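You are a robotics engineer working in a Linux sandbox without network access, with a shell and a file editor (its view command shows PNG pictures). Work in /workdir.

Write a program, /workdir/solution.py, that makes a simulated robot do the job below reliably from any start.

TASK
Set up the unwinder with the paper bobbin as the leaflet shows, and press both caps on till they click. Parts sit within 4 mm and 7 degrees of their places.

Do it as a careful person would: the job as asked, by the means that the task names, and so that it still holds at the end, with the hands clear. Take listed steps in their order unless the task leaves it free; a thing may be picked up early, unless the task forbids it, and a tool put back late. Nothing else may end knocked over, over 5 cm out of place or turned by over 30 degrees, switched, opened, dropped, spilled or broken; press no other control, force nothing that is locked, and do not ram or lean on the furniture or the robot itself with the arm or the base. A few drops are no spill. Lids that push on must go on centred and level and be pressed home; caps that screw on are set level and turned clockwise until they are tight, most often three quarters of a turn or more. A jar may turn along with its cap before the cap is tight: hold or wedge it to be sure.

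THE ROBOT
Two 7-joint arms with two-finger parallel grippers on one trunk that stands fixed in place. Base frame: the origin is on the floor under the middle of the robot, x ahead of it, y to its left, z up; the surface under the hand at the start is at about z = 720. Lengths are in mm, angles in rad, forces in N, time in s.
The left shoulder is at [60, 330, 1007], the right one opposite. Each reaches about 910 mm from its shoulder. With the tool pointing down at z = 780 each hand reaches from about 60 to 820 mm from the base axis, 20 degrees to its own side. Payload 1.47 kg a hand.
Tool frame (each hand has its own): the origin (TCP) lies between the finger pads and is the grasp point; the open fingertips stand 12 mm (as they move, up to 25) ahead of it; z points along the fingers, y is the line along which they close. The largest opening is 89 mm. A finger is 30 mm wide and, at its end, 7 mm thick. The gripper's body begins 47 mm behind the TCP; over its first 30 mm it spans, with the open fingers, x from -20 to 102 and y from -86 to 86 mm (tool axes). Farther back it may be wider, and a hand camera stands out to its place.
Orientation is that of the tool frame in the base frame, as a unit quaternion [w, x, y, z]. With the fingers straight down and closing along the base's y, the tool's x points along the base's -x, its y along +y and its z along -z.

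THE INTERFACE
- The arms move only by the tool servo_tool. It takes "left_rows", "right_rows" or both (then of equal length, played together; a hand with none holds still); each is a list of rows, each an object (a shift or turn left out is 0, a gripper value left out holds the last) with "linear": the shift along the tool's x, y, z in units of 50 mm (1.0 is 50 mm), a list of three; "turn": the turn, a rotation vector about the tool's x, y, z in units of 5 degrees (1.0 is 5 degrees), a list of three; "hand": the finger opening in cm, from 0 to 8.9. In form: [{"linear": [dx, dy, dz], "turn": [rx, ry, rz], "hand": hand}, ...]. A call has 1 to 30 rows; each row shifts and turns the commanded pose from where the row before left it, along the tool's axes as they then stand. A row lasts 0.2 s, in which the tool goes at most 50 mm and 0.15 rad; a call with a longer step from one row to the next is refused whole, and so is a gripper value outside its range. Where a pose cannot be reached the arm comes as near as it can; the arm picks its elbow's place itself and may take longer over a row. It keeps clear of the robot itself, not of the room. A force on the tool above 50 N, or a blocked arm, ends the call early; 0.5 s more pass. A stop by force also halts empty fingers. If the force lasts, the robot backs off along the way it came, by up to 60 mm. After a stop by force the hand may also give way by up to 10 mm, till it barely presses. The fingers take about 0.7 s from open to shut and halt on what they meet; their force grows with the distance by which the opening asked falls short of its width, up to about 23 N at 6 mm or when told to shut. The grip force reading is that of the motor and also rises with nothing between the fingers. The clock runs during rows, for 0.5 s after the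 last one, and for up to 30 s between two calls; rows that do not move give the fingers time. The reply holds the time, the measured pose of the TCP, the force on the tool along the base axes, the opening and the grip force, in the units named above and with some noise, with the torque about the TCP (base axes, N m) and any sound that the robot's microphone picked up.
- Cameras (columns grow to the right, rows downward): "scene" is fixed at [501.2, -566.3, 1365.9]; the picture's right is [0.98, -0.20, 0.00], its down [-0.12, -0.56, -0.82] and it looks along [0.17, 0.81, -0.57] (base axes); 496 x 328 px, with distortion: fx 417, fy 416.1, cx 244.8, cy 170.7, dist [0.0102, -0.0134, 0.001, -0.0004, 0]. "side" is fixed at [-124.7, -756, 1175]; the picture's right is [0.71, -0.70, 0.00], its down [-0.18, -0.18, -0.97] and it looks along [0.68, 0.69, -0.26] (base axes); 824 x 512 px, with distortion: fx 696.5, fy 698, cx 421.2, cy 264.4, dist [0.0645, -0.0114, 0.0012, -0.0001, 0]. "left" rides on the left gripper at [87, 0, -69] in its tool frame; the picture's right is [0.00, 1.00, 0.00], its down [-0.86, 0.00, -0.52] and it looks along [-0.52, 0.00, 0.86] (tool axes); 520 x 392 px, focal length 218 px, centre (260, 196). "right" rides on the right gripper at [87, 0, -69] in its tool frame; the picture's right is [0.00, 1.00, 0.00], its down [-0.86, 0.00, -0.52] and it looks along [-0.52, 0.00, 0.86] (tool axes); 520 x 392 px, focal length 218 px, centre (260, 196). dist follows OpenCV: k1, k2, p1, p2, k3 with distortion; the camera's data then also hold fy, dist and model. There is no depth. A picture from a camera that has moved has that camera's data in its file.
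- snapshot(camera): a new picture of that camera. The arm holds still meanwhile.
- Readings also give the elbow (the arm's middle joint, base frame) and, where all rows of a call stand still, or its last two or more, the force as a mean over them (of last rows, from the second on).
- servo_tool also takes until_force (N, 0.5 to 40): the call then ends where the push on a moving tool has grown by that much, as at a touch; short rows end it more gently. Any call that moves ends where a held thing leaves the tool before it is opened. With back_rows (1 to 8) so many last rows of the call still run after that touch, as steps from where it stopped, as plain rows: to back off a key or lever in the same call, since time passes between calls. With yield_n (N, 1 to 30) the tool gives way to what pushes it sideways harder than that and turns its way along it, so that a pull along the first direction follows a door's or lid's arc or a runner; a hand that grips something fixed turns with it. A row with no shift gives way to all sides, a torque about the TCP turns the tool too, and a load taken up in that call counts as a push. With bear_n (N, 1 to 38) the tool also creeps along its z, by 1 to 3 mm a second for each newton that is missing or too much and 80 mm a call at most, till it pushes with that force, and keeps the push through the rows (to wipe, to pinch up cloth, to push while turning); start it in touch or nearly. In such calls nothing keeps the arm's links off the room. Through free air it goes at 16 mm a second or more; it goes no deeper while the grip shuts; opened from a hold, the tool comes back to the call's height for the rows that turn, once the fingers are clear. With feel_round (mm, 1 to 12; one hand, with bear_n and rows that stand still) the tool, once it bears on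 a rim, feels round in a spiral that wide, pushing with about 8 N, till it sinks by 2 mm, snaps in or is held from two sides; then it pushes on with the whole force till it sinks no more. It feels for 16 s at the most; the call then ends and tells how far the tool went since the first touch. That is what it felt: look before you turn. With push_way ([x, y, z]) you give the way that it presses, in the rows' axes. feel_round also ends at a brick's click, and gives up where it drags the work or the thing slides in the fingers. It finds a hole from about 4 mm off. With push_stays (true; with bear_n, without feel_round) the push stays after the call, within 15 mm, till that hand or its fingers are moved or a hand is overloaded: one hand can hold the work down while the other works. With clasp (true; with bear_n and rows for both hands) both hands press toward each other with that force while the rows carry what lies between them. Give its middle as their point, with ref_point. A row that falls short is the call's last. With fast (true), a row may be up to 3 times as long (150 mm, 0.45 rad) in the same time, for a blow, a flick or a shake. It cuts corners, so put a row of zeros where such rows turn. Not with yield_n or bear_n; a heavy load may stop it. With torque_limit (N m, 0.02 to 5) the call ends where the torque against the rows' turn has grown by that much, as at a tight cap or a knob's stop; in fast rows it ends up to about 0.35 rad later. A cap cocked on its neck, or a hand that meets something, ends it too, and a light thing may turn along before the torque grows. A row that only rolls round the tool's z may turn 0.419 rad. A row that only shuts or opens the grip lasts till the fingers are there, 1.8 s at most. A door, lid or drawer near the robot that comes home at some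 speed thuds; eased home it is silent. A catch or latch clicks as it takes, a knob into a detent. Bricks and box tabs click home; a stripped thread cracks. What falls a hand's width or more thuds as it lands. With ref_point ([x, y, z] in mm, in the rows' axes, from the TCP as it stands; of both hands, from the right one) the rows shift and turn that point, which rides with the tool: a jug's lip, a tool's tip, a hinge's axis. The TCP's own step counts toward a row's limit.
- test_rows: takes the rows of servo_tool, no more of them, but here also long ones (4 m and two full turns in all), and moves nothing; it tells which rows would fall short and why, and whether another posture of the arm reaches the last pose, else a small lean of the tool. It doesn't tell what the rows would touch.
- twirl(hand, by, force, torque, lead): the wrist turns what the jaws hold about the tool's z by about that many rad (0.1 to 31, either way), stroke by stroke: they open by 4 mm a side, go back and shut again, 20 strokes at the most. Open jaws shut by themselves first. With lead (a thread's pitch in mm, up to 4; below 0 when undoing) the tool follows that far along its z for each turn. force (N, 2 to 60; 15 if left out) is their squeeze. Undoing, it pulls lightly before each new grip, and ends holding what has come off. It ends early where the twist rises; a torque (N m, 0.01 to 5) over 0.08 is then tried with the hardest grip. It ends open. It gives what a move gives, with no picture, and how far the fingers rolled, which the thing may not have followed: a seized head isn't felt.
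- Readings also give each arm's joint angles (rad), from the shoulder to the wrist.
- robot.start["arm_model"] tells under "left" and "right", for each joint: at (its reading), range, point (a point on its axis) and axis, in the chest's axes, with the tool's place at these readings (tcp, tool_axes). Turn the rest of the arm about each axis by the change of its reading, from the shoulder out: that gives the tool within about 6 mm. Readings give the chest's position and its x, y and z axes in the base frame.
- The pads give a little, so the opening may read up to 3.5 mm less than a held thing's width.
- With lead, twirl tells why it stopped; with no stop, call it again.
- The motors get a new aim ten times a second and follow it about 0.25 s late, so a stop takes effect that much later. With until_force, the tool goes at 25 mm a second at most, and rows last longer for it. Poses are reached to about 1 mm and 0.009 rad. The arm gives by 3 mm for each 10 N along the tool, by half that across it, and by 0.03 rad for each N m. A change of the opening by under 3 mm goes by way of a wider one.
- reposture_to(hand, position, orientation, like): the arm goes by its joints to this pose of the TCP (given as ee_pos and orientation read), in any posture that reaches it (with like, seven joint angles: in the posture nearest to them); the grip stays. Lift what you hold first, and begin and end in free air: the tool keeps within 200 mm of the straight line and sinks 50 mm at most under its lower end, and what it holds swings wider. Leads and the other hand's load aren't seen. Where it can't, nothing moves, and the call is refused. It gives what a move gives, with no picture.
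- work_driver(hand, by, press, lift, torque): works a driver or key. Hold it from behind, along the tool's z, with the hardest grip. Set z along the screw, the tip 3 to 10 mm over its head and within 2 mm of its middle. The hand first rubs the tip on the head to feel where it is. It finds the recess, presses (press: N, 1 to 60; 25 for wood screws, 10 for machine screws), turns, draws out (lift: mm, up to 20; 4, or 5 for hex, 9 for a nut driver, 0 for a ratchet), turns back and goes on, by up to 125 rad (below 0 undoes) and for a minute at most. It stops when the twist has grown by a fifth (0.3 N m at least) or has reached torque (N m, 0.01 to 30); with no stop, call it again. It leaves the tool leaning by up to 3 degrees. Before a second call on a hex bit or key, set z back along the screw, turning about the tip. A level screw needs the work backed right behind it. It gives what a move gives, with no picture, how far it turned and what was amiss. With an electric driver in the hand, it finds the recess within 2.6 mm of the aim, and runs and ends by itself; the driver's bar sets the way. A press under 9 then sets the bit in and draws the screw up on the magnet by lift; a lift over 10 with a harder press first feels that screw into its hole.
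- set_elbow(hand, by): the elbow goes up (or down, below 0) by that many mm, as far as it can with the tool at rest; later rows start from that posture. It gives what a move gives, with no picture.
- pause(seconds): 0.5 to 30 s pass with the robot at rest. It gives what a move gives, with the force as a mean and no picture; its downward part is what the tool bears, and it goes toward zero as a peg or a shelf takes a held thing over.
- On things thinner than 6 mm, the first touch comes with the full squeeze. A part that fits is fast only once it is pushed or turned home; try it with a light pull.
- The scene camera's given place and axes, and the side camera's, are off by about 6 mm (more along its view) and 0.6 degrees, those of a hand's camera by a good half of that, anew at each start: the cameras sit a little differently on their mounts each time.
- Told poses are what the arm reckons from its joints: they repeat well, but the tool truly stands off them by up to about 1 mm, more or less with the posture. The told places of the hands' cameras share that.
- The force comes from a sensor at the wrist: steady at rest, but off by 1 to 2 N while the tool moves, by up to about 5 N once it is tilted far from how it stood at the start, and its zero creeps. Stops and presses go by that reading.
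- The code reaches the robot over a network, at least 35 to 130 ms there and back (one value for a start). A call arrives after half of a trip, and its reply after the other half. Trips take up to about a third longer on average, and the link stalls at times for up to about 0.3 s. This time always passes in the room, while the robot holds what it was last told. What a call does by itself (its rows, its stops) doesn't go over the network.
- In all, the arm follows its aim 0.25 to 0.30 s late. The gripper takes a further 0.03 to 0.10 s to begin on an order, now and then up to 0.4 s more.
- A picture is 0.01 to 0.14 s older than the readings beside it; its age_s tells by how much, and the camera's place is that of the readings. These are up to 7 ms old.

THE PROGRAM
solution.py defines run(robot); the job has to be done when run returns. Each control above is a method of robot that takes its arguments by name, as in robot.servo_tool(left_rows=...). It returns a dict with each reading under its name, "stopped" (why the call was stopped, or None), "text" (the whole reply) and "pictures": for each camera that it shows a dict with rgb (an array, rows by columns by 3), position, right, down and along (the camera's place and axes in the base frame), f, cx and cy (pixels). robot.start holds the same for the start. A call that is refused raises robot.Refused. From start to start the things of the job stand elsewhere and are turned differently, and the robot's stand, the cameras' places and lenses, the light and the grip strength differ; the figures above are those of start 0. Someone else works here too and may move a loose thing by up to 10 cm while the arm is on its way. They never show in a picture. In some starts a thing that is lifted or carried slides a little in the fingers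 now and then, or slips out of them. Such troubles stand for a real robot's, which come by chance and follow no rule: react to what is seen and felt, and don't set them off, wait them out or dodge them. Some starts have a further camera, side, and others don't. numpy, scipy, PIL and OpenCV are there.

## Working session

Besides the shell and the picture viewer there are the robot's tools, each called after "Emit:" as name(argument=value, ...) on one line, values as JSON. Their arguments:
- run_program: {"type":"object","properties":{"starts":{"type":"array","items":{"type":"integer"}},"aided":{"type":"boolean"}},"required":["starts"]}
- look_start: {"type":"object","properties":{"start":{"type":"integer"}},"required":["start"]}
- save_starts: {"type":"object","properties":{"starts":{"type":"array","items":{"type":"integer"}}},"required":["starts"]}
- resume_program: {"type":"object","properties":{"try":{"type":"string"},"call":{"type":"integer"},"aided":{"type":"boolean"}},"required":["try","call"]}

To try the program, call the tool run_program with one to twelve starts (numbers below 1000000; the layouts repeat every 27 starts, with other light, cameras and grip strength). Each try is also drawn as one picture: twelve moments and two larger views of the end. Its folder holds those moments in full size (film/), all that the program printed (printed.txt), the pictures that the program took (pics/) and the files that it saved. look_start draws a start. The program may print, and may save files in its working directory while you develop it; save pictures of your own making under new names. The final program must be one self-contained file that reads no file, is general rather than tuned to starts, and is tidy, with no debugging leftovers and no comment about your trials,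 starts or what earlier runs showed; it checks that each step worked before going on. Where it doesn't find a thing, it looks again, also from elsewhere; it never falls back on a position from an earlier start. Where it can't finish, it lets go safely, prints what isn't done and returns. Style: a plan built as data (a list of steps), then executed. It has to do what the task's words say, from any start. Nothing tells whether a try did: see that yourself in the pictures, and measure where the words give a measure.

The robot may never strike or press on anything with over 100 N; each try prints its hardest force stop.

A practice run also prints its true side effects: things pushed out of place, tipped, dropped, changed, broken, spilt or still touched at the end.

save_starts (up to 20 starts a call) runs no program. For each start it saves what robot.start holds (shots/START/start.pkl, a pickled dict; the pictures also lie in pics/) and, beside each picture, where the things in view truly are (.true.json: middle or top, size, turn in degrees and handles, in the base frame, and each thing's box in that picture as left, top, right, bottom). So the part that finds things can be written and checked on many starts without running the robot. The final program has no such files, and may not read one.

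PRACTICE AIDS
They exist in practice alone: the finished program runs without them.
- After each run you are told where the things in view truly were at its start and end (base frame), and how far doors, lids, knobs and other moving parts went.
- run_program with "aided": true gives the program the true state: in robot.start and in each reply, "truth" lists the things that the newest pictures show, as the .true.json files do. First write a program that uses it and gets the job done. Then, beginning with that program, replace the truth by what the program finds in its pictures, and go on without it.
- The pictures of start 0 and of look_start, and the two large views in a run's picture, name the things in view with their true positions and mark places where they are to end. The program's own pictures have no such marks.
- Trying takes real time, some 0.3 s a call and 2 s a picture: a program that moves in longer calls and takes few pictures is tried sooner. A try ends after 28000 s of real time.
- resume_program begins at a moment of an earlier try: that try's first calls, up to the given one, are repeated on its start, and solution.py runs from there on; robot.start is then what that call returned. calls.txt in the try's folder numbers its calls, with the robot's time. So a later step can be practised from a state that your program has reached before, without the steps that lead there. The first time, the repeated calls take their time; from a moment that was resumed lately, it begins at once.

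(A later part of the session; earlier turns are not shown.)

```bash
cd /workdir && cat src/e_plan.py
```

```text
# ---------------------------------------------------------------- grips
# A grip is given in the part's frame, with the tool coming from +z.

SIDEWAYS = turn(z=-90) @ DOWN
ALL_ROUND = tuple(range(0, 360, 20))


@dataclass(frozen=True, eq=False)
class Grip:
    pose: np.ndarray
    width: float
    tilts: tuple = (0,)     # the turns about the part's axis with which it may be picked, the best first
    slack: float = 12.0     # the fingers come that much wider
    floor: float = 4.0      # and keep that far above what the part lies on
    pitch: float = 0.0      # a part that is put down is let go at that pitch
    skew: tuple = (0,) * 6  # the nudge that the fingers give the part as they shut
    shut: float = 0.0       # the opening that they are told to take

    @property
    def on_faces(self):
        return abs(self.pose[1, 1]) > 0.9

    @property
    def back_off(self):
        """How far the opened fingers go back along the part's axis before they are drawn away."""
        return 0.0 if self.on_faces else 12.0

    @property
    def for_flat(self):
        """Whether it is meant for a part that lies on its +y face."""
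        return self.tilts is ALL_ROUND


def corner(y, z, lean, width):
    """The tool's pose astride the y axis, leaning along it, with the fingertips' leading corners at (y, z)."""
    return shift(0, y, z) @ turn(x=lean) @ SIDEWAYS @ shift(16, 0, -fingertip(width))


def by_faces(part, clear):
    """The fingers on a part's two faces, their tips that far from its axis."""
    tilts = (25, 35, 15, 45, 5, 55, -5, -15, -25, -35)
    return Grip(shift(z=clear + fingertip(part.length)) @ DOWN, part.length, tilts, slack=20)


def by_rim(part, inset):
    """The fingers across a part's diameter, that far back from the face that goes on first."""
    grips = []
    for lean, tilt in sorted(product((0, 5, 10, 15, 20, 25), (0, 8, 15, 25)), key=lambda pair: pair[0] + 1.5 * pair[1]):
        dip = 32 * math.sin(math.radians(lean))
        depth = min(13.0, part.radius - 5 - dip - (part.radius + 13) * math.sin(math.radians(tilt)))
        if depth + dip * min(part.length / 64, 0.5) >= 2.5:
            pose = corner(part.length / 2 - inset, -depth, lean, 2 * part.radius)
            grips.append(Grip(pose, 2 * part.radius, tuple(dict.fromkeys((tilt, -tilt)))))
    return grips + from_flat(part, inset)


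def from_flat(part, inset, leans=(45, 55, 35), pitch=0):
    """The fingers across the diameter of a part that lies on its face, their corners that far above the table."""
    width = 2 * part.radius
    return [Grip(corner(part.length / 2 - inset, 0, lean, width), width, ALL_ROUND, floor=0.5, pitch=pitch)
            for lean in leans]


def by_wall(part, lean, side, pitch):
    """One finger on the rim of a wide part that lies on its face, and the other with its corner in the bore.

    In a narrow bore the squeeze is light, since a hard one would wedge the corner out.
    """
    half = 0.27 * part.bore
    inner, slope = math.sqrt(part.bore ** 2 / 4 - half ** 2), math.radians(2 * lean)
    width = part.radius - inner
    pose = corner(half * math.sin(slope) - part.length / 2, -half * math.cos(slope), lean, width)
    return Grip(shift(x=side * (inner + width / 2 + 1)) @ pose, width, ALL_ROUND, slack=0.45 * part.bore, floor=1.0,
                pitch=pitch, shut=part.radius - 0.64 * part.bore)


def astride(part, width, pose, depth, tilt, skew, floor):
    """The grip with the fingertips that far past a pose, or as far as the floor allows. None if it has no hold.

    skew is the turn, about that pose, that the fingers give the part as they shut.
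    """
    pivot = carry(turn(y=-tilt), pose[:3, 3])
    skew = (*pivot - carry(turn(*skew), pivot), *skew)
    turned, pose = nudge(skew) @ turn(y=-tilt), pose @ shift(z=depth - fingertip(width))
    up = (turned @ pose)[2, :3] * (1, 0, 1)
    for slack in np.arange(8, min(45, OPEN - width), 4):
        x, _, z = up / (up @ up) * max(0, floor - part.radius - lowest(turned @ pose, width + slack))
        if abs(x) > 13 or depth + z < 2.5:
            return None
        if gap(fingers(width + slack) + PALM, turned @ pose @ shift(x, 0, z), [(part.solid, np.eye(4))]) > 3.5:
            return Grip(pose @ shift(x, 0, z), width, (tilt,), slack, 2.0, skew=skew)
    return None


@lru_cache
def for_moving(part):
    """Grips from all sides that serve to move a part that stands or leans on its rim, the plainest first."""
    wide, options = part.radius > 40, []
    for floor, shallow, skew, slope in product((2.5,) if wide else (2.5, 10.5), (0, 1), (0, -15, 15, -30, 30),
                                               (-20, 0, 15, 30, 42, 52, 60, 67)):
        depth, effort = 6 if shallow else 12, 40 * shallow + abs(skew) + abs(slope - 10) / 2 + 3 * floor
        height = part.radius - 18 + 6 * shallow if wide else 0.55 * part.radius * shallow
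        for cant, side in product((0, -18, 18), (0, -40, 40, -75, 75) if wide else (0,)):
            on_faces = shift(*carry(turn(y=side), (0, 0, height))) @ DOWN
            options.append((effort + abs(cant) + abs(side) / 5,
                            astride(part, part.length, on_faces, depth, slope, (cant, 0, skew), floor)))
        on_rim = shift(y=shallow * (part.length / 2 - 3)) @ turn(x=-slope) @ SIDEWAYS
        options += [(effort + abs(tilt), astride(part, 2 * part.radius, on_rim, depth, tilt, (0, 0, skew), floor))
                    for tilt in (0, -15, 15, -30, 30)]
    return [grip for _, grip in sorted(options, key=lambda entry: entry[0]) if grip is not None]


def for_raising(part):
    """Grips that serve to turn a part that lies on its face on to its rim, and others that only move it."""
    if part.radius > 40:
        return [by_wall(part, lean, side, pitch) for lean, pitch in ((45, 0), (35, 0), (60, -90)) for side in (1, -1)]
    grips = []
    for lean, pitch in ((55, 20), (45, 15)) if part.length > part.radius else ():
        back, down = 32 * math.cos(math.radians(lean)), 32 * math.sin(math.radians(lean))
        z = down - part.radius + (2.5 - (1 + back) * math.sin(math.radians(pitch))) / math.cos(math.radians(pitch))
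        pose = corner(part.length / 2 - 1, z, lean, 2 * part.radius)
        grips.append(Grip(pose, 2 * part.radius, ALL_ROUND, floor=-1.0, pitch=-pitch))
    return grips + from_flat(part, 2.0, (75, 60, 45, 33, 23), -90)


# ---------------------------------------------------------------- the plan

@dataclass(frozen=True, eq=False)
class Step:
    """Puts a part on a shaft. seat is the y, in the stand's frame, where its leading face belongs."""
    part: Part
    shaft: Shaft
    seat: float
    grips: list
    side: str               # the arm of choice, and the side of the stand where the part waits
    short: float = 0.0      # fingers on its faces must stop that far before the seat
    regrip: Grip = None     # they go on from there with this grip; without one they push it home

    def place(self, face):
        """The part's pose in the stand's frame with its leading face at that y."""
        return shift(self.shaft.x, face - self.part.length / 2, self.shaft.z)

    @property
    def ledges(self):
        """The y of each edge that the held part has to get over."""
        if self.part is BOBBIN:
            return [self.seat - HUB.length]
        return [y for y in (self.shaft.tip, self.shaft.step) if y < self.seat - self.short - 4]


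PLAN = [
    Step(DISC, AXLE, 0.0, [by_faces(DISC, 9.0), *from_flat(DISC, 1.5)], "left", 16.0, by_faces(DISC, 15.5)),
    Step(FLANGE, AXLE, -9.0, [by_faces(FLANGE, 28.0)], "left"),
    Step(HUB, AXLE, -18.0, by_rim(HUB, 8.0), "right"),
    Step(BOBBIN, AXLE, -18.0, [by_faces(BOBBIN, 23.0)], "right", 17.0),
    Step(FLANGE, AXLE, -63.0, [by_faces(FLANGE, 28.0)], "left", 13.0),
    Step(AXLE_CAP, AXLE, -74.2, by_rim(AXLE_CAP, 3.0), "right"),
    Step(ROLLER, PIN, -9.4, by_rim(ROLLER, 15.0), "left"),
    Step(PIN_CAP, PIN, -72.2, by_rim(PIN_CAP, 2.0), "right"),
]
BEFORE_TIP = 7.0
HOVER = 70.0
RETREAT = 60.0
MARGINS = (3.0, -3.0)   # the room that the hand needs at a pick: as a rule, and where it has to feel its way in
VANTAGES = ((0, 31), (35, 31), (0, 62), (-35, 31), (55, 31), (0, 0), (35, 55), (-35, 55), (35, 5), (-35, 5),
            (-55, 31), (55, 55), (68, 31), (55, 5))     # slants and tilts of the tool for a close look


# ---------------------------------------------------------------- finding a way

@dataclass(eq=False)
class Loose:
    """A part that is not yet put on. Unless it is known, the pose is only where it last was."""
    part: Part
    pose: np.ndarray
    known: bool = True

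    @property
    def flat(self):
        return abs(self.pose[2, 1]) > 0.7

    @property
    def ends(self):
        """Its pose with either face leading: first a cap's open face, else the one that looks most toward +y."""
        ends = [standing(*place_of(self.pose @ turn(z=half))) for half in (0, 180)]
        return ends if self.part.cap else sorted(ends, key=lambda pose: -pose[1, 1])

    @property
    def bottom(self):
        return carry(self.pose, self.part.solid.points)[:, 2].min()

    @property
    def aloft(self):
        return self.bottom > TRAY + 15


@dataclass
class Way:
    """How one arm picks a part and where it takes it: on to its shaft, or to a spot on the table."""
    arm: Arm
    thing: Loose
    place: np.ndarray           # the part's pose, turned as the grip needs it
    grip: Grip
    out: np.ndarray = None      # the shift that takes it out from under whatever is above it
    roll: float = 0.0           # its turn about the shaft
    spot: np.ndarray = None     # the part's pose where it is let go on the table, turned as the grip needs it
    rest: np.ndarray = None     # and the thing's pose once it has come to rest there

    @property
    def tool(self):
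        return self.place @ self.grip.pose

    @property
    def opening(self):
        return self.grip.width + self.grip.slack


def choose(options):
    """Of (play, option) pairs, the first with full play, else the one with the most."""
    best = (0.0, None)
    for entry in options:
        best = max(best, entry, key=lambda entry: entry[0])
        if best[0] >= 1:
            break
    return best if best[0] > 0.2 else (0.0, None)


class Bench:
    """What is known to stand on the bench, and the planning round it."""

    def __init__(self, stand, wall):
        self.stand, self.wall = stand, wall
        self.mounted = []       # the steps that are done
        self.loose = []
        self.tried = []         # the ways that ended in trouble or only moved a part
        self.margin = MARGINS[0]

    def fixed(self):
        return ([(solid, self.stand) for solid in STAND]
                + [(step.part.solid, self.stand @ step.place(step.seat)) for step in self.mounted])

    def lying(self, *but):
        return [(thing.part.solid, thing.pose) for thing in self.loose if thing.known and thing not in but]

    def obstacles(self, *but):
        return self.fixed() + self.lying(*but)

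    def is_vacant(self, part, pose):
        """Whether a part could be there, rather than it being something that is known already."""
        return all(solid.distance(carry(inverse(place) @ pose, part.filling)).min() > -2
                   for solid, place in self.obstacles())

    def in_sight(self, part, pose, eye):
        points = carry(pose, part.filling)
        hidden = [solid.hides(carry(inverse(place), eye), carry(inverse(place), points), 0)
                  for solid, place in self.obstacles() if apart(place, pose) > 8]
        return np.any(hidden, axis=0).mean() < 0.4

    def is_open(self, arm, tool, obstacles, opening=OPEN):
        """Whether the empty hand can come down to a pose with room to spare."""
        return (lowest(tool, opening) > TABLE + 50 and arm.linkage.play(tool) > 0.5
                and all(self.room(shift(z=z) @ tool, opening, obstacles) > 20 for z in (0, 50, 100)))

    def vantages(self, arm, part, pose):
        """Tool poses from which a part can be seen, each from another side and as near as there is room for."""
        obstacles = self.obstacles() + [(part.solid, pose)]
        for slant, tilt in VANTAGES:
            tools = (looking(pose[:3, 3], distance + part.radius, turn(x=slant) @ facing(tilt))
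                     for distance in (200, 250, 310))
            yield from islice((tool for tool in tools if self.in_sight(part, pose, (tool @ MOUNT)[:3, 3])
                               and self.is_open(arm, tool, obstacles)), 1)

    def is_across(self, arm, tool):
        """Whether a pose is so far over that the other arm may be in the way."""
        return tool[1, 3] < -80 if arm.side == "left" else tool[1, 3] > self.stand[1, 3] + 80

    def room(self, tool, opening, obstacles):
        """How far the hand keeps from the obstacles and from the wall."""
        solids = fingers(opening) + BODY
        reach = max(carry(tool, hand_points(opening))[:, 1].max(), carry(tool, (0, 0, -250))[1] + 80)
        return min(gap(solids, tool, obstacles), self.wall - 15 - reach)

    def pick_play(self, way):
        """The arm's play at a pick, up to 1; 0 if the hand has no room there."""
        tool, obstacles = way.tool, self.obstacles(way.thing)
        hover = tool @ shift(z=-HOVER)
        floor = min(TRAY, way.thing.bottom) + way.grip.floor
        if not (handy(tool) and way.arm.linkage.spans(tool) and lowest(tool, way.opening) > floor):
            return 0.0
        poses = [tool, tool @ shift(z=-35), *(shift(z=z) @ hover for z in (0, 40, 80))]
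        if any(self.room(pose, way.opening, obstacles) < (self.margin if k < 2 else 3) for k, pose in enumerate(poses)):
            return 0.0
        play = way.arm.linkage.play(tool, hover)
        way.out = self.way_out(way) if play > 0 else None
        if way.out is None:
            return 0.0
        tried = [other.tool for other in self.tried if other.arm is way.arm and apart(other.place, way.place) < 10]
        doubts = (self.is_across(way.arm, tool) + max(0, len(tried) - 1)
                  + sum(np.linalg.norm(turn_between(tool, other)) < (28 if way.thing.flat else 4) for other in tried))
        return play * 0.75 ** doubts

    def picks(self, arm, thing, grip, ends):
        """The best way to pick a part with a grip, with its play."""
        ways = [Way(arm, thing, end @ nudge(grip.skew) @ turn(y=-tilt), grip) for end in ends for tilt in grip.tilts
                if (end[2, 1] < -0.7 if grip.for_flat else abs(end[2, 1]) < 0.95)]
        ways.sort(key=lambda way: abs(bearing(way.tool)[2]) if grip.for_flat else 0)
        return choose((self.pick_play(way), way) for way in ways)

    def put_play(self, way, step, obstacles):
        """The arm's play along the shaft; 0 if the hand or the part has no room there."""
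        grip, short = way.grip, step.short * way.grip.on_faces
        if step.regrip and grip.on_faces:
            grip, short = step.regrip, 0
        first, last = (self.stand @ step.place(face) @ turn(y=-way.roll)
                       for face in (step.shaft.tip - BEFORE_TIP, step.seat - short))
        start, end = first @ way.grip.pose, last @ grip.pose
        out = last @ shift(y=-grip.back_off) @ grip.pose
        away = out @ shift(z=-RETREAT)
        tools = [start, *between(start, last @ way.grip.pose, 40)[:-1], end, *between(out, away, 12),
                 *between(away, shift(z=90) @ away, 30)]
        least_opening = grip.width + (2.5 if grip.on_faces else 6)
        if (gap([step.part.solid], first, obstacles) < 5 or lowest(start, grip.width + 6) < TABLE + 25
                or any(self.room(tool, grip.width + 6, obstacles) < 5 for tool in tools)
                or any(self.room(tool, least_opening, self.fixed()) < 1 for tool in tools)):
            return 0.0
        return way.arm.linkage.play(start, end)

    def direct(self, arms, step, thing):
        """A way to take a part straight to its shaft, or None."""
        def options():
            ends = thing.ends[:1] if step.part.cap else thing.ends
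            for end, arm, grip in product(ends, sorted(arms, key=lambda arm: arm.side != step.side), step.grips):
                play, way = self.picks(arm, thing, grip, [end])
                if way is not None:
                    puts = [replace(way, roll=roll) for roll in (25, 35, 15, 45, 55, 65, 75)]
                    later, way = choose((self.put_play(put, step, self.lying(thing)), put) for put in puts)
                    yield min(play, later), way

        return choose(options())[1]

    def would_serve(self, arms, step, thing, moved, pose):
        """Whether a thing would have a direct way if it, or another one, were moved to a pose."""
        before, moved.pose = moved.pose, pose
        way = self.direct(arms, step, thing)
        moved.pose = before
        return way is not None

    def picks_to_move(self, arms, thing):
        picks = []
        for grip, arm in product(for_moving(thing.part) + for_raising(thing.part), arms):
            picks.append(self.picks(arm, thing, grip, thing.ends))
            if sum(play for play, _ in picks) > 10:
                break
        return [way for _, way in sorted(picks, key=lambda entry: -entry[0])[:8] if way is not None]

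    def puts(self, way, spots):
        """The ways to go on from a pick to one of the spots (x, y)."""
        part, obstacles, pitch = way.thing.part, self.obstacles(way.thing), way.grip.pitch
        rolls = (25, 0) if way.grip.on_faces and part.radius > 40 else dict.fromkeys((0, way.grip.tilts[0]))
        back = turn(z=180 if way.place[:3, 1] @ way.thing.pose[:3, 1] < 0 else 0)
        for (x, y), yaw, roll in product(spots, (0, 180, -30, 150, 30, 210, -60, 120, 60, 240, -90, 90), rolls):
            spot = standing(x, y, TABLE + part.height(pitch), yaw, pitch) @ turn(y=-roll)
            tool = spot @ way.grip.pose
            if (handy(tool) and not self.is_across(way.arm, tool)
                    and lowest(tool, way.opening) > TABLE + 1 and gap([part.solid], spot, obstacles) > 20
                    and all(self.room(pose, way.opening, obstacles) > 20 for pose in (tool, tool @ shift(z=-70)))
                    and way.arm.linkage.play(tool, shift(z=80) @ tool) > 0.6):
                yield replace(way, spot=spot, rest=resting(part, spot @ back, TABLE))

    def aside(self, picks, spots, serves):
        """A way to put a part down at one of the spots such that serves(its pose there) holds, or None."""
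        ways = (way for pick in picks for way in islice(self.puts(pick, spots), 0, 30, 3))
        return next((way for way in ways if serves(way.rest)), None)

    def way_out(self, way):
        """The shift, if any is needed, after which a picked part can be lifted straight up. None if there is none."""
        tool, held, obstacles = way.tool, inverse(way.grip.pose), self.obstacles(way.thing)
        solids = [way.thing.part.solid]
        least = min(2.0, gap(solids, way.place, obstacles) - 2)
        headings = (-tool[:3, 2] * (1, 1, 0.3), np.array([0, -1, 0.1]), np.array([-1, 0, 0.1]))
        for distance, heading in [(0, headings[0]), *product((30, 60, 90), headings)]:
            out = shift(*heading * distance / np.linalg.norm(heading))
            poses = between(tool, out @ tool, 15) + between(out @ tool, shift(z=120) @ out @ tool, 20)
            if all(gap(solids, pose @ held, obstacles) > least
                   and self.room(pose, way.grip.width, obstacles) > self.margin - 1 for pose in poses):
                return out
        return None

    def route(self, arm, part, held, start, goal):
        """The corners of the lowest way between two tool poses on which the hand and its part keep clear."""
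        obstacles = self.obstacles()

        def at(tool, underside):
            bottom = min(carry(tool @ held, part.solid.points)[:, 2].min(), lowest(tool, arm.width))
            return arm.overhead(tool, tool[2, 3] + underside - bottom)

        def clear(tool):
            margin = min(15, 3 + min(apart(tool, start), apart(tool, goal)) / 4)
            return min(gap([part.solid], tool @ held, obstacles), self.room(tool, arm.width, obstacles)) > margin

        for underside in np.arange(TRAY + 45, TRAY + 200, 12):
            corners = [at(tool, underside) for tool in (start, halfway(start, goal), goal)]
            if all(clear(tool) for a, b in zip(corners, corners[1:]) for tool in between(a, b, 20)):
                break
        return corners
```

```bash
cd /workdir && cat src/a_head.py src/b_things.py && cat dev/ed.py dev/dbg.py dev/t2.py
```

```text
"""Sets up the paper unwinder as its leaflet shows.

The hand cameras find the stand and the parts by fitting their known outlines to the pictures.
Each part is picked from its tray, measured in the fingers and slid on to its shaft by feel.
Lengths are in mm, forces in N, angles in degrees; poses are 4 x 4 matrices.
"""
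import math
from contextlib import suppress
from dataclasses import dataclass, replace
from functools import cached_property, lru_cache
from itertools import islice, product

import cv2
import numpy as np
from scipy.spatial import ConvexHull
from scipy.spatial.transform import Rotation

TABLE = 720.0
TRAY = 727.8


class Trouble(Exception):
    """A step cannot be carried on as it was begun."""


class Lost(Trouble):
    """The part is no longer in the fingers."""


class Refused(Trouble):
    """The robot would not take an order."""


class GiveUp(Exception):
    """Trying again would not help."""


# ---------------------------------------------------------------- poses and shapes

def shift(x=0.0, y=0.0, z=0.0):
    pose = np.eye(4)
    pose[:3, 3] = x, y, z
    return pose


def turn(x=0.0, y=0.0, z=0.0):
    """The turn by a rotation vector."""
    pose = np.eye(4)
    pose[:3, :3] = cv2.Rodrigues(np.radians(np.array([x, y, z], float)))[0]
    return pose


def nudge(six):
    return shift(*six[:3]) @ turn(*six[3:6])


def standing(x, y, z, yaw, pitch=0.0):
    return shift(x, y, z) @ turn(z=yaw) @ turn(x=pitch)


def place_of(pose):
    """Where a pose is, with the yaw and the pitch of its y axis."""
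    x, y, z = pose[:3, 1]
    return np.r_[pose[:3, 3], np.degrees([math.atan2(-x, y), math.atan2(z, math.hypot(x, y))])]


def aligned(pose, other):
    """The pose with the same place and y line that is turned least from the other."""
    axis = other[:3, :3].T @ pose[:3, 1]
    _, _, _, yaw, pitch = place_of(np.outer(np.r_[axis * np.sign(axis[1]), 0], np.ones(4)))
    return shift(*(pose - other)[:3, 3]) @ other @ standing(0, 0, 0, yaw, pitch)


def inverse(pose):
    return np.linalg.inv(pose)


def carry(pose, points):
    return np.asarray(points, float) @ pose[:3, :3].T + pose[:3, 3]


def turn_between(a, b):
    """The rotation vector, in a's axes, that turns a into b."""
    return Rotation.from_matrix(a[:3, :3].T @ b[:3, :3]).as_rotvec(degrees=True)


def apart(a, b):
    return float(np.linalg.norm(a[:3, 3] - b[:3, 3]))


def between(start, goal, step):
    """Poses at most a step and 7 degrees apart on the straight line after start, up to goal."""
    spin = turn_between(start, goal)
    count = max(1, math.ceil(apart(start, goal) / step), math.ceil(np.linalg.norm(spin) / 7))
    return [shift(*(goal - start)[:3, 3] * share) @ start @ turn(*spin * share)
            for share in np.arange(1, count + 1) / count]


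class Solid:
    """The convex hull of some points."""

    def __init__(self, points, shiny=False):
        self.points = np.asarray(points, float)
        self.shiny = shiny
        self.middle = self.points.mean(0)
        self.reach = np.linalg.norm(self.points - self.middle, axis=1).max()
        hull = ConvexHull(self.points)
        faces = hull.equations
        self.planes = np.unique(faces.round(5), axis=0)
        edges = np.array([(*np.delete(corners, k), i, j) for i, corners in enumerate(hull.simplices)
                          for k, j in enumerate(hull.neighbors[i])
                          if i < j and faces[i, :3] @ faces[j, :3] < 1 - 1e-7])
        self.ends = self.points[edges[:, :2]]
        self.sides = faces[edges[:, 2:]]

    def outline(self, eye):
        """The ends of the edges that make up the outline as seen from eye."""
        facing = self.sides @ np.r_[eye, 1] > 0
        return self.ends[facing[:, 0] != facing[:, 1]]

    def hides(self, eye, points, margin):
        rays, middle = points - eye, self.middle - eye
        if not (np.linalg.norm(np.cross(rays, middle), axis=1) < (self.reach + 2) * np.linalg.norm(rays, axis=1)).any():
            return np.zeros(len(points), bool)
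        slope = rays @ self.planes[:, :3].T
        share = (margin - self.planes @ np.r_[eye, 1]) / np.where(slope == 0, 1e-9, slope)
        enters = np.where(slope < 0, share, -np.inf).max(1)
        leaves = np.where(slope >= 0, share, np.inf).min(1)
        return (enters < leaves) & (enters < 1) & (leaves > 0)

    def distance(self, points):
        """About how far the points lie outside; below zero for those inside."""
        return (points @ self.planes[:, :3].T + self.planes[:, 3]).max(1)

    @cached_property
    def skin(self):
        """Points along all edges."""
        points = [np.linspace(a, b, int(np.linalg.norm(b - a) / 8) + 2) for a, b in self.ends]
        return np.unique(np.concatenate(points).round(3), axis=0)


def rod(x, z, y0, y1, radius, bevel=0.5, shiny=False):
    """A cylinder along y with bevelled ends."""
    angles = (np.arange(48) + 0.5) * np.pi / 24
    rings = [(y0, radius - bevel), (y0 + bevel, radius), (y1 - bevel, radius), (y1, radius - bevel)]
    return Solid([(x + 1.0014 * r * np.cos(a), y, z + 1.0014 * r * np.sin(a)) for y, r in rings for a in angles],
                 shiny)


def slab(corners, y0, y1):
    return Solid([(x, y, z) for y in (y0, y1) for x, z in corners])


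def box(x0, x1, y0, y1, z0, z1):
    return slab([(x0, z0), (x1, z0), (x1, z1), (x0, z1)], y0, y1)


def gap(solids, pose, obstacles):
    """About the least distance between solids at a pose and (solid, pose) obstacles; 50 if it is more."""
    least = 50.0
    for other, place in obstacles:
        across = inverse(place) @ pose
        for solid in solids:
            corners = carry(across, solid.points)
            if np.r_[corners.min(0) - other.points.max(0), other.points.min(0) - corners.max(0)].max() < least:
                least = min(least, other.distance(carry(across, solid.skin)).min(),
                            solid.distance(carry(inverse(across), other.skin)).min())
    return least


# ---------------------------------------------------------------- the things
# The stand's frame: its origin is on the table under the shoulder of the axle, y runs along the
# shafts toward the upright, z is up. A part's frame: its middle, with y along its bore.

@dataclass(frozen=True)
class Shaft:
    x: float
    z: float
    collar_radius: float
    radius: float
    stub_radius: float
    shoulder: float     # y where the collar ends
    step: float         # y where the thin end begins
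    tip: float

    def solids(self):
        return [rod(self.x, self.z, self.shoulder, 23.9, self.collar_radius, shiny=True),
                rod(self.x, self.z, self.step, self.shoulder, self.radius, shiny=True),
                rod(self.x, self.z, self.tip, self.step, self.stub_radius, shiny=True)]


AXLE = Shaft(0.0, 105.0, 12.85, 5.9, 4.3, 0.0, -74.2, -84.8)
PIN = Shaft(-92.5, 61.8, 7.8, 4.25, 2.7, -9.4, -72.2, -82.4)
STAND_BODY = [box(-115.4, 59.7, -21.1, 58.6, 0, 6.5),
              slab([(-111.5, 6.5), (50.3, 6.5), (23.5, 119.7), (14.2, 129.2), (-22.1, 129.5), (-108.7, 80.1)],
                   23.9, 33.5)]
STAND = STAND_BODY + AXLE.solids() + PIN.solids()


class Part:
    """A round part with a bore along its axis. A cap's bore is open toward +y only."""

    def __init__(self, name, colour, diameter, length, bore, bevel, weight, cap=False):
        self.name, self.colour, self.radius, self.length = name, colour, diameter / 2, length
        self.bore, self.weight, self.cap = bore, weight, cap
        self.solid = rod(0, 0, -length / 2, length / 2, self.radius, bevel)
        self.filling = np.array([(r * math.cos(angle), y * length, r * math.sin(angle))
                                 for r in self.radius * np.array([0.35, 0.6, 0.85]) for y in (-0.38, -0.13, 0.13, 0.38)
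                                 for angle in np.arange(0, 6.2, 0.35)])

    def height(self, pitch):
        """How far its middle is above its lowest point."""
        return self.radius * math.cos(math.radians(pitch)) + self.length / 2 * abs(math.sin(math.radians(pitch)))


DISC = Part("brake disc", "grey", 47.8, 9, 13, 0.7, 0.3)
FLANGE = Part("side flange", "red", 119.8, 9, 13, 0.7, 0.8)
HUB = Part("wooden hub", "brown", 35.9, 45, 13, 2.0, 0.4)
BOBBIN = Part("paper bobbin", "tan", 100.3, 44, 37, 0.3, 2.3)
AXLE_CAP = Part("axle cap", "black", 30, 18, 9, 0.4, 0.1, cap=True)
ROLLER = Part("guide roller", "white", 24.2, 62.2, 10, 0.5, 0.4)
PIN_CAP = Part("pin cap", "yellow", 21, 16, 6, 0.4, 0.1, cap=True)

# Colours as log(red / green), log(blue / green) and log(green), less those of the table: mean, spread.
COLOURS = {
    "green": ((0.0, 0.0, -0.05), (0.04, 0.04, 0.25)),
    "wood": ((0.48, -0.25, -0.10), (0.035, 0.035, 0.2)),
    "blue": ((-0.25, 0.55, -0.55), (0.2, 0.17, 0.5)),
    "red": ((1.15, 0.0, -0.9), (0.22, 0.15, 0.5)),
    "grey": ((0.17, 0.18, -0.5), (0.05, 0.06, 0.3)),
    "black": ((0.18, 0.18, -0.9), (0.07, 0.08, 0.45)),
    "white": ((0.18, 0.12, 0.45), (0.05, 0.06, 0.22)),
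    "tan": ((0.39, -0.20, 0.15), (0.035, 0.04, 0.2)),
    "brown": ((0.49, -0.14, -0.38), (0.05, 0.05, 0.2)),
    "yellow": ((0.35, -1.15, 0.2), (0.08, 0.3, 0.3)),
    "orange": ((0.6, -0.5, 0.0), (0.07, 0.1, 0.22)),
    "purple": ((0.48, 0.7, -0.45), (0.1, 0.15, 0.25)),
}
ALIKE = {"grey": "black", "black": "grey"}


# ---------------------------------------------------------------- the gripper, in the tool's frame

OPEN = 89.0
MOUNT = shift(87, 0, -70) @ turn(y=-31.13) @ turn(z=90)


def fingertip(width):
    """How far the fingertips stand ahead of the tool point: they swing forward as they close."""
    return math.sqrt(55 ** 2 - (width / 2 - 9) ** 2) - 30.0


@lru_cache
def fingers(width):
    tip, y = fingertip(width), width / 2
    link = [(y + 2, tip - 46), (y + 11, tip - 37), (y + 20, tip - 42), (y + 36, tip - 60), (11, -76), (45, -91)]
    knuckle = [(y + 31, tip - 57), *((52 + 0.8 * y, tip - 0.36 * y - back) for back in (61, 67)), (47, -90)]
    solids = []
    for side in (-1, 1):
        solids += [box(-16, 16, side * y, side * (y + 7), tip - 42, tip),
                   box(-9, 9, side * (y + 6), side * (y + 11.5), tip - 45, tip - 13),
                   Solid([(x, side * a, b) for x in (-18, 18) for a, b in link]),
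                   Solid([(x, side * a, b) for x in (-7, 7) for a, b in knuckle])]
    return solids


PALM = [Solid([(a * x, b * y, z) for a in (-1, 1) for b in (-1, 1)
               for x, y, z in ((22, 38, -47), (24, 52, -77), (38, 52, -110), (38, 52, -250))])]
BODY = PALM + [slab([(30, -130), (30, -110), (72, -70), (98, -60), (108, -82), (85, -102)], -18, 18),
               box(-57, -25, -19, 19, -120, -79)]


def hand_points(width):
    return np.concatenate([solid.points for solid in fingers(width) + BODY])


def lowest(tool, width):
    return carry(tool, hand_points(width))[:, 2].min()


def finger_marks(width):
    """Points on clean edges of the open fingers, with the way along each edge and the way out of it."""
    y = width / 2
    edges = [((12, y, 10.0), (-12, y, 10.0), (0, -1, 1), 8),
             ((-13.8, y, 6), (-13.8, y, -16), (-1, -1, 0), 10),
             ((16.5, y + 3.2, 8.85), (16.5, y + 5.6, 8.85), (1, 0, 1), 4),
             ((16.5, y + 6.86, 6), (16.5, y + 6.86, -4), (1, 1, 0), 8)]
    marks = [np.array([point, np.subtract(b, a) / 20, np.multiply(out, 0.3)]) * (1, side, 1)
             for side in (-1, 1) for a, b, out, count in edges for point in np.linspace(a, b, count)]
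    return np.array(marks).transpose(1, 0, 2)
import re
def sub(f, a, b, n=1):
    p='/workdir/src/'+f; s=open(p).read()
    assert s.count(a)>=1, (f, a)
    assert n==0 or s.count(a)==n, (f, s.count(a), a)
    open(p,'w').write(s.replace(a,b))
def redef(f, name, text):
    """replace a whole def/class (at any indent) by text"""
    p='/workdir/src/'+f; L=open(p).read().split('\n')
    idx=[i for i,l in enumerate(L) if re.match(r'\s*(def|class) %s\b'%name,l)]
    assert len(idx)==1,(name,idx)
    i=idx[0]; ind=len(L[i])-len(L[i].lstrip()); j=i+1
    while j<len(L) and (not L[j].strip() or len(L[j])-len(L[j].lstrip())>ind): j+=1
    while not L[j-1].strip(): j-=1
    new=text.strip('\n').split('\n') if text.strip() else []
    if not new:
        while j<len(L) and not L[j].strip(): j+=1
    open(p,'w').write('\n'.join(L[:i]+new+L[j:]))

A,B,C,D,E,F='a_head.py','b_things.py','c_vision.py','d_arm.py','e_plan.py','f_job.py'
import pickle, time
np.set_printoptions(precision=1, suppress=True, linewidth=200)
_LOG = {'n': 0, 'f': None, 't': 0, 'truth': None}
def note(*a):
    if _LOG['f'] is None: _LOG['f'] = open('log.txt', 'w')
    print('%6.1f' % _LOG['t'], *[round(float(x), 2) if isinstance(x, (float, np.floating)) else x for x in a], file=_LOG['f'], flush=True)
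def log_reply(arm, reply):
    _LOG['t'] = reply['time_s']
    extra = [l for l in reply['text'].split('\n') if not l.startswith(('left', 'right', 'chest', 'time_s', 'stops so far', 'stopped', 'truth'))]
    note('   .', arm.side[0], arm.pose[:3, 3], 'F', arm.force, 'w', arm.width, 'j', arm.joints, ('FELT ' + reply['stopped'][-42:] if 'as was asked' in reply['stopped'] else reply['stopped']) if reply['stopped'] else '', ' | '.join(extra)[:200])
def log_view(arm, reply):
    _LOG['n'] += 1
    p = reply['pictures'][arm.side]
    _LOG['truth'] = reply.get('truth')
    pickle.dump({'pic': {k: p[k] for k in ('rgb', 'f', 'cx', 'cy')}, 'tool': arm.pose, 'width': arm.width, 'mount': arm.mount, 'stand': arm.stand,
                 'side': arm.side, 'truth': reply.get('truth'), 'tc': arm.table_colour}, open('v%03d.pkl' % _LOG['n'], 'wb'))
    note('   view', _LOG['n'])
def true_place(part, near):
    t = _LOG['truth'] or []
    t = t['things'] if isinstance(t, dict) else t
    c = [np.array(x['centre']) for x in t if x['name'] == part.name]
    return min(c, key=lambda p: np.linalg.norm(p - near)) if c else np.full(3, np.nan)
def true_miss(part, pose):
    return carry(inverse(pose), true_place(part, pose[:3, 3]))
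def true_tilt(part, pose):
    t = _LOG['truth'] or []
    t = t['things'] if isinstance(t, dict) else t
    c = [x for x in t if x['name'] == part.name]
    return min(c, key=lambda x: np.linalg.norm(np.array(x['centre']) - pose[:3, 3]))['tilt'] if c else None
ROLL, AT_SHAFT = 0, 0.5
DROP = {}   # step index -> chance of a forced drop (practice only)
def maybe_drop(job, way, corners, goal):
    import random
    arm = way.arm
    rng = _LOG.setdefault('rng', random.Random(int(abs(arm.robot.start['left_ee_pos'][0] * 1000)) + len(DROP)))
    k = len(job.bench.mounted)
    if way.spot is not None or k in _LOG.setdefault('dropped', []): return
    _LOG['dropped'].append(k)
    if rng.random() >= DROP.get(k, 0): return
    path = arm.line([*corners, goal], 25)[:27]
    n = rng.randrange(len(path))
    part = way.thing.part
    if rng.random() < AT_SHAFT:
        arm.move(*corners, shift(z=min(15, corners[-1][2, 3] - goal[2, 3])) @ goal, step=25)
        path = [shift(rng.uniform(-12, 12), rng.uniform(-6, 0), 0) @ arm.aim] * 3; n = 0
    elif part.radius < 30 and rng.random() < ROLL:
        for _ in range(30):
            x, y, yaw = rng.uniform(-90, 90), rng.uniform(-170, -140), rng.uniform(-80, 80)
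            at = arm.stand @ standing(x, y, part.radius + 16, yaw) @ turn(y=-way.roll * way.grip.on_faces)
            way_ = at[:3, 0] * (1, 1, 0); way_ = way_ / np.linalg.norm(way_) * np.sign(way_[1])
            tool = at @ inverse(job.held); end = shift(*way_ * 36) @ tool
            obs = job.bench.obstacles()
            if abs(yaw) > 40 and handy(tool) and arm.linkage.play(tool, end) > 0.4 and lowest(tool, 50) > TABLE + 8 and min(job.bench.room(p, way.grip.width + 10, obs) for p in (tool, end)) > 8:
                arm.move(*job.bench.route(arm, part, job.held, arm.aim, tool), tool, step=25)
                path = arm.line([end], 12); n = 0
                break
    poses = [arm.aim] + path[:n + 3]
    rows = [{"linear": ((inverse(a) @ b)[:3, 3] / 50).tolist(), "turn": (turn_between(a, b) / 5).tolist()} for a, b in zip(poses, poses[1:])]
    rows[n]['hand'] = (way.grip.width + 10) / 10
    note('DROP', way.thing.part.name, n, len(path))
    arm.read(arm.robot.servo_tool(**{f"{arm.side}_rows": rows})); arm.aim = arm.pose
    raise Lost('dropped on purpose')
exec(open('/workdir/dev/lib.py').read())
import json,types
from multiprocessing import Pool
stands=json.load(open('/workdir/dev/stands.json'))
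d=pickle.load(open('/workdir/shots/0/start.pkl','rb'))
def log_reply(*a): pass
R=types.SimpleNamespace(start=d); arms=[Arm(R,h) for h in('left','right')]
def job(s):
    y=round((stands[str(s)][1]-6)/50)*50+5.7
    B=Bench(standing(705,y,720,0),y+483); B.loose=[Loose(PARTS[n],standing(c[0],c[1],TRAY+PARTS[n].radius,(yaw+90)%180-90)) for n,c,yaw,_ in truth(s)]
    B.loose.sort(key=lambda t:-t.pose[1,3])
    arms[0].linkage.wall=B.wall; out=[]; t=time.time()
    for st in PLAN:
        th=[x for x in B.loose if x.part is st.part][-1]
        w=B.direct(arms,st,th)
        if w is None: out.append('NONE             ')
        else:
            b=bearing(w.tool)
            out.append('%s%3d,%3d,%4d/%2d %.1f'%(w.arm.side[0],*b,w.roll,min(B.pick_play(w),B.put_play(w,st,B.lying(th)))))
        B.loose.remove(th); B.mounted.append(st)
    return ' '.join(['%2d'%s,'%3d'%y,'|'.join(out),str(round(time.time()-t,1))])
with Pool(2) as P:
    for l in P.map(job,list(map(int,sys.argv[1:])) or range(27)): print(l)
```

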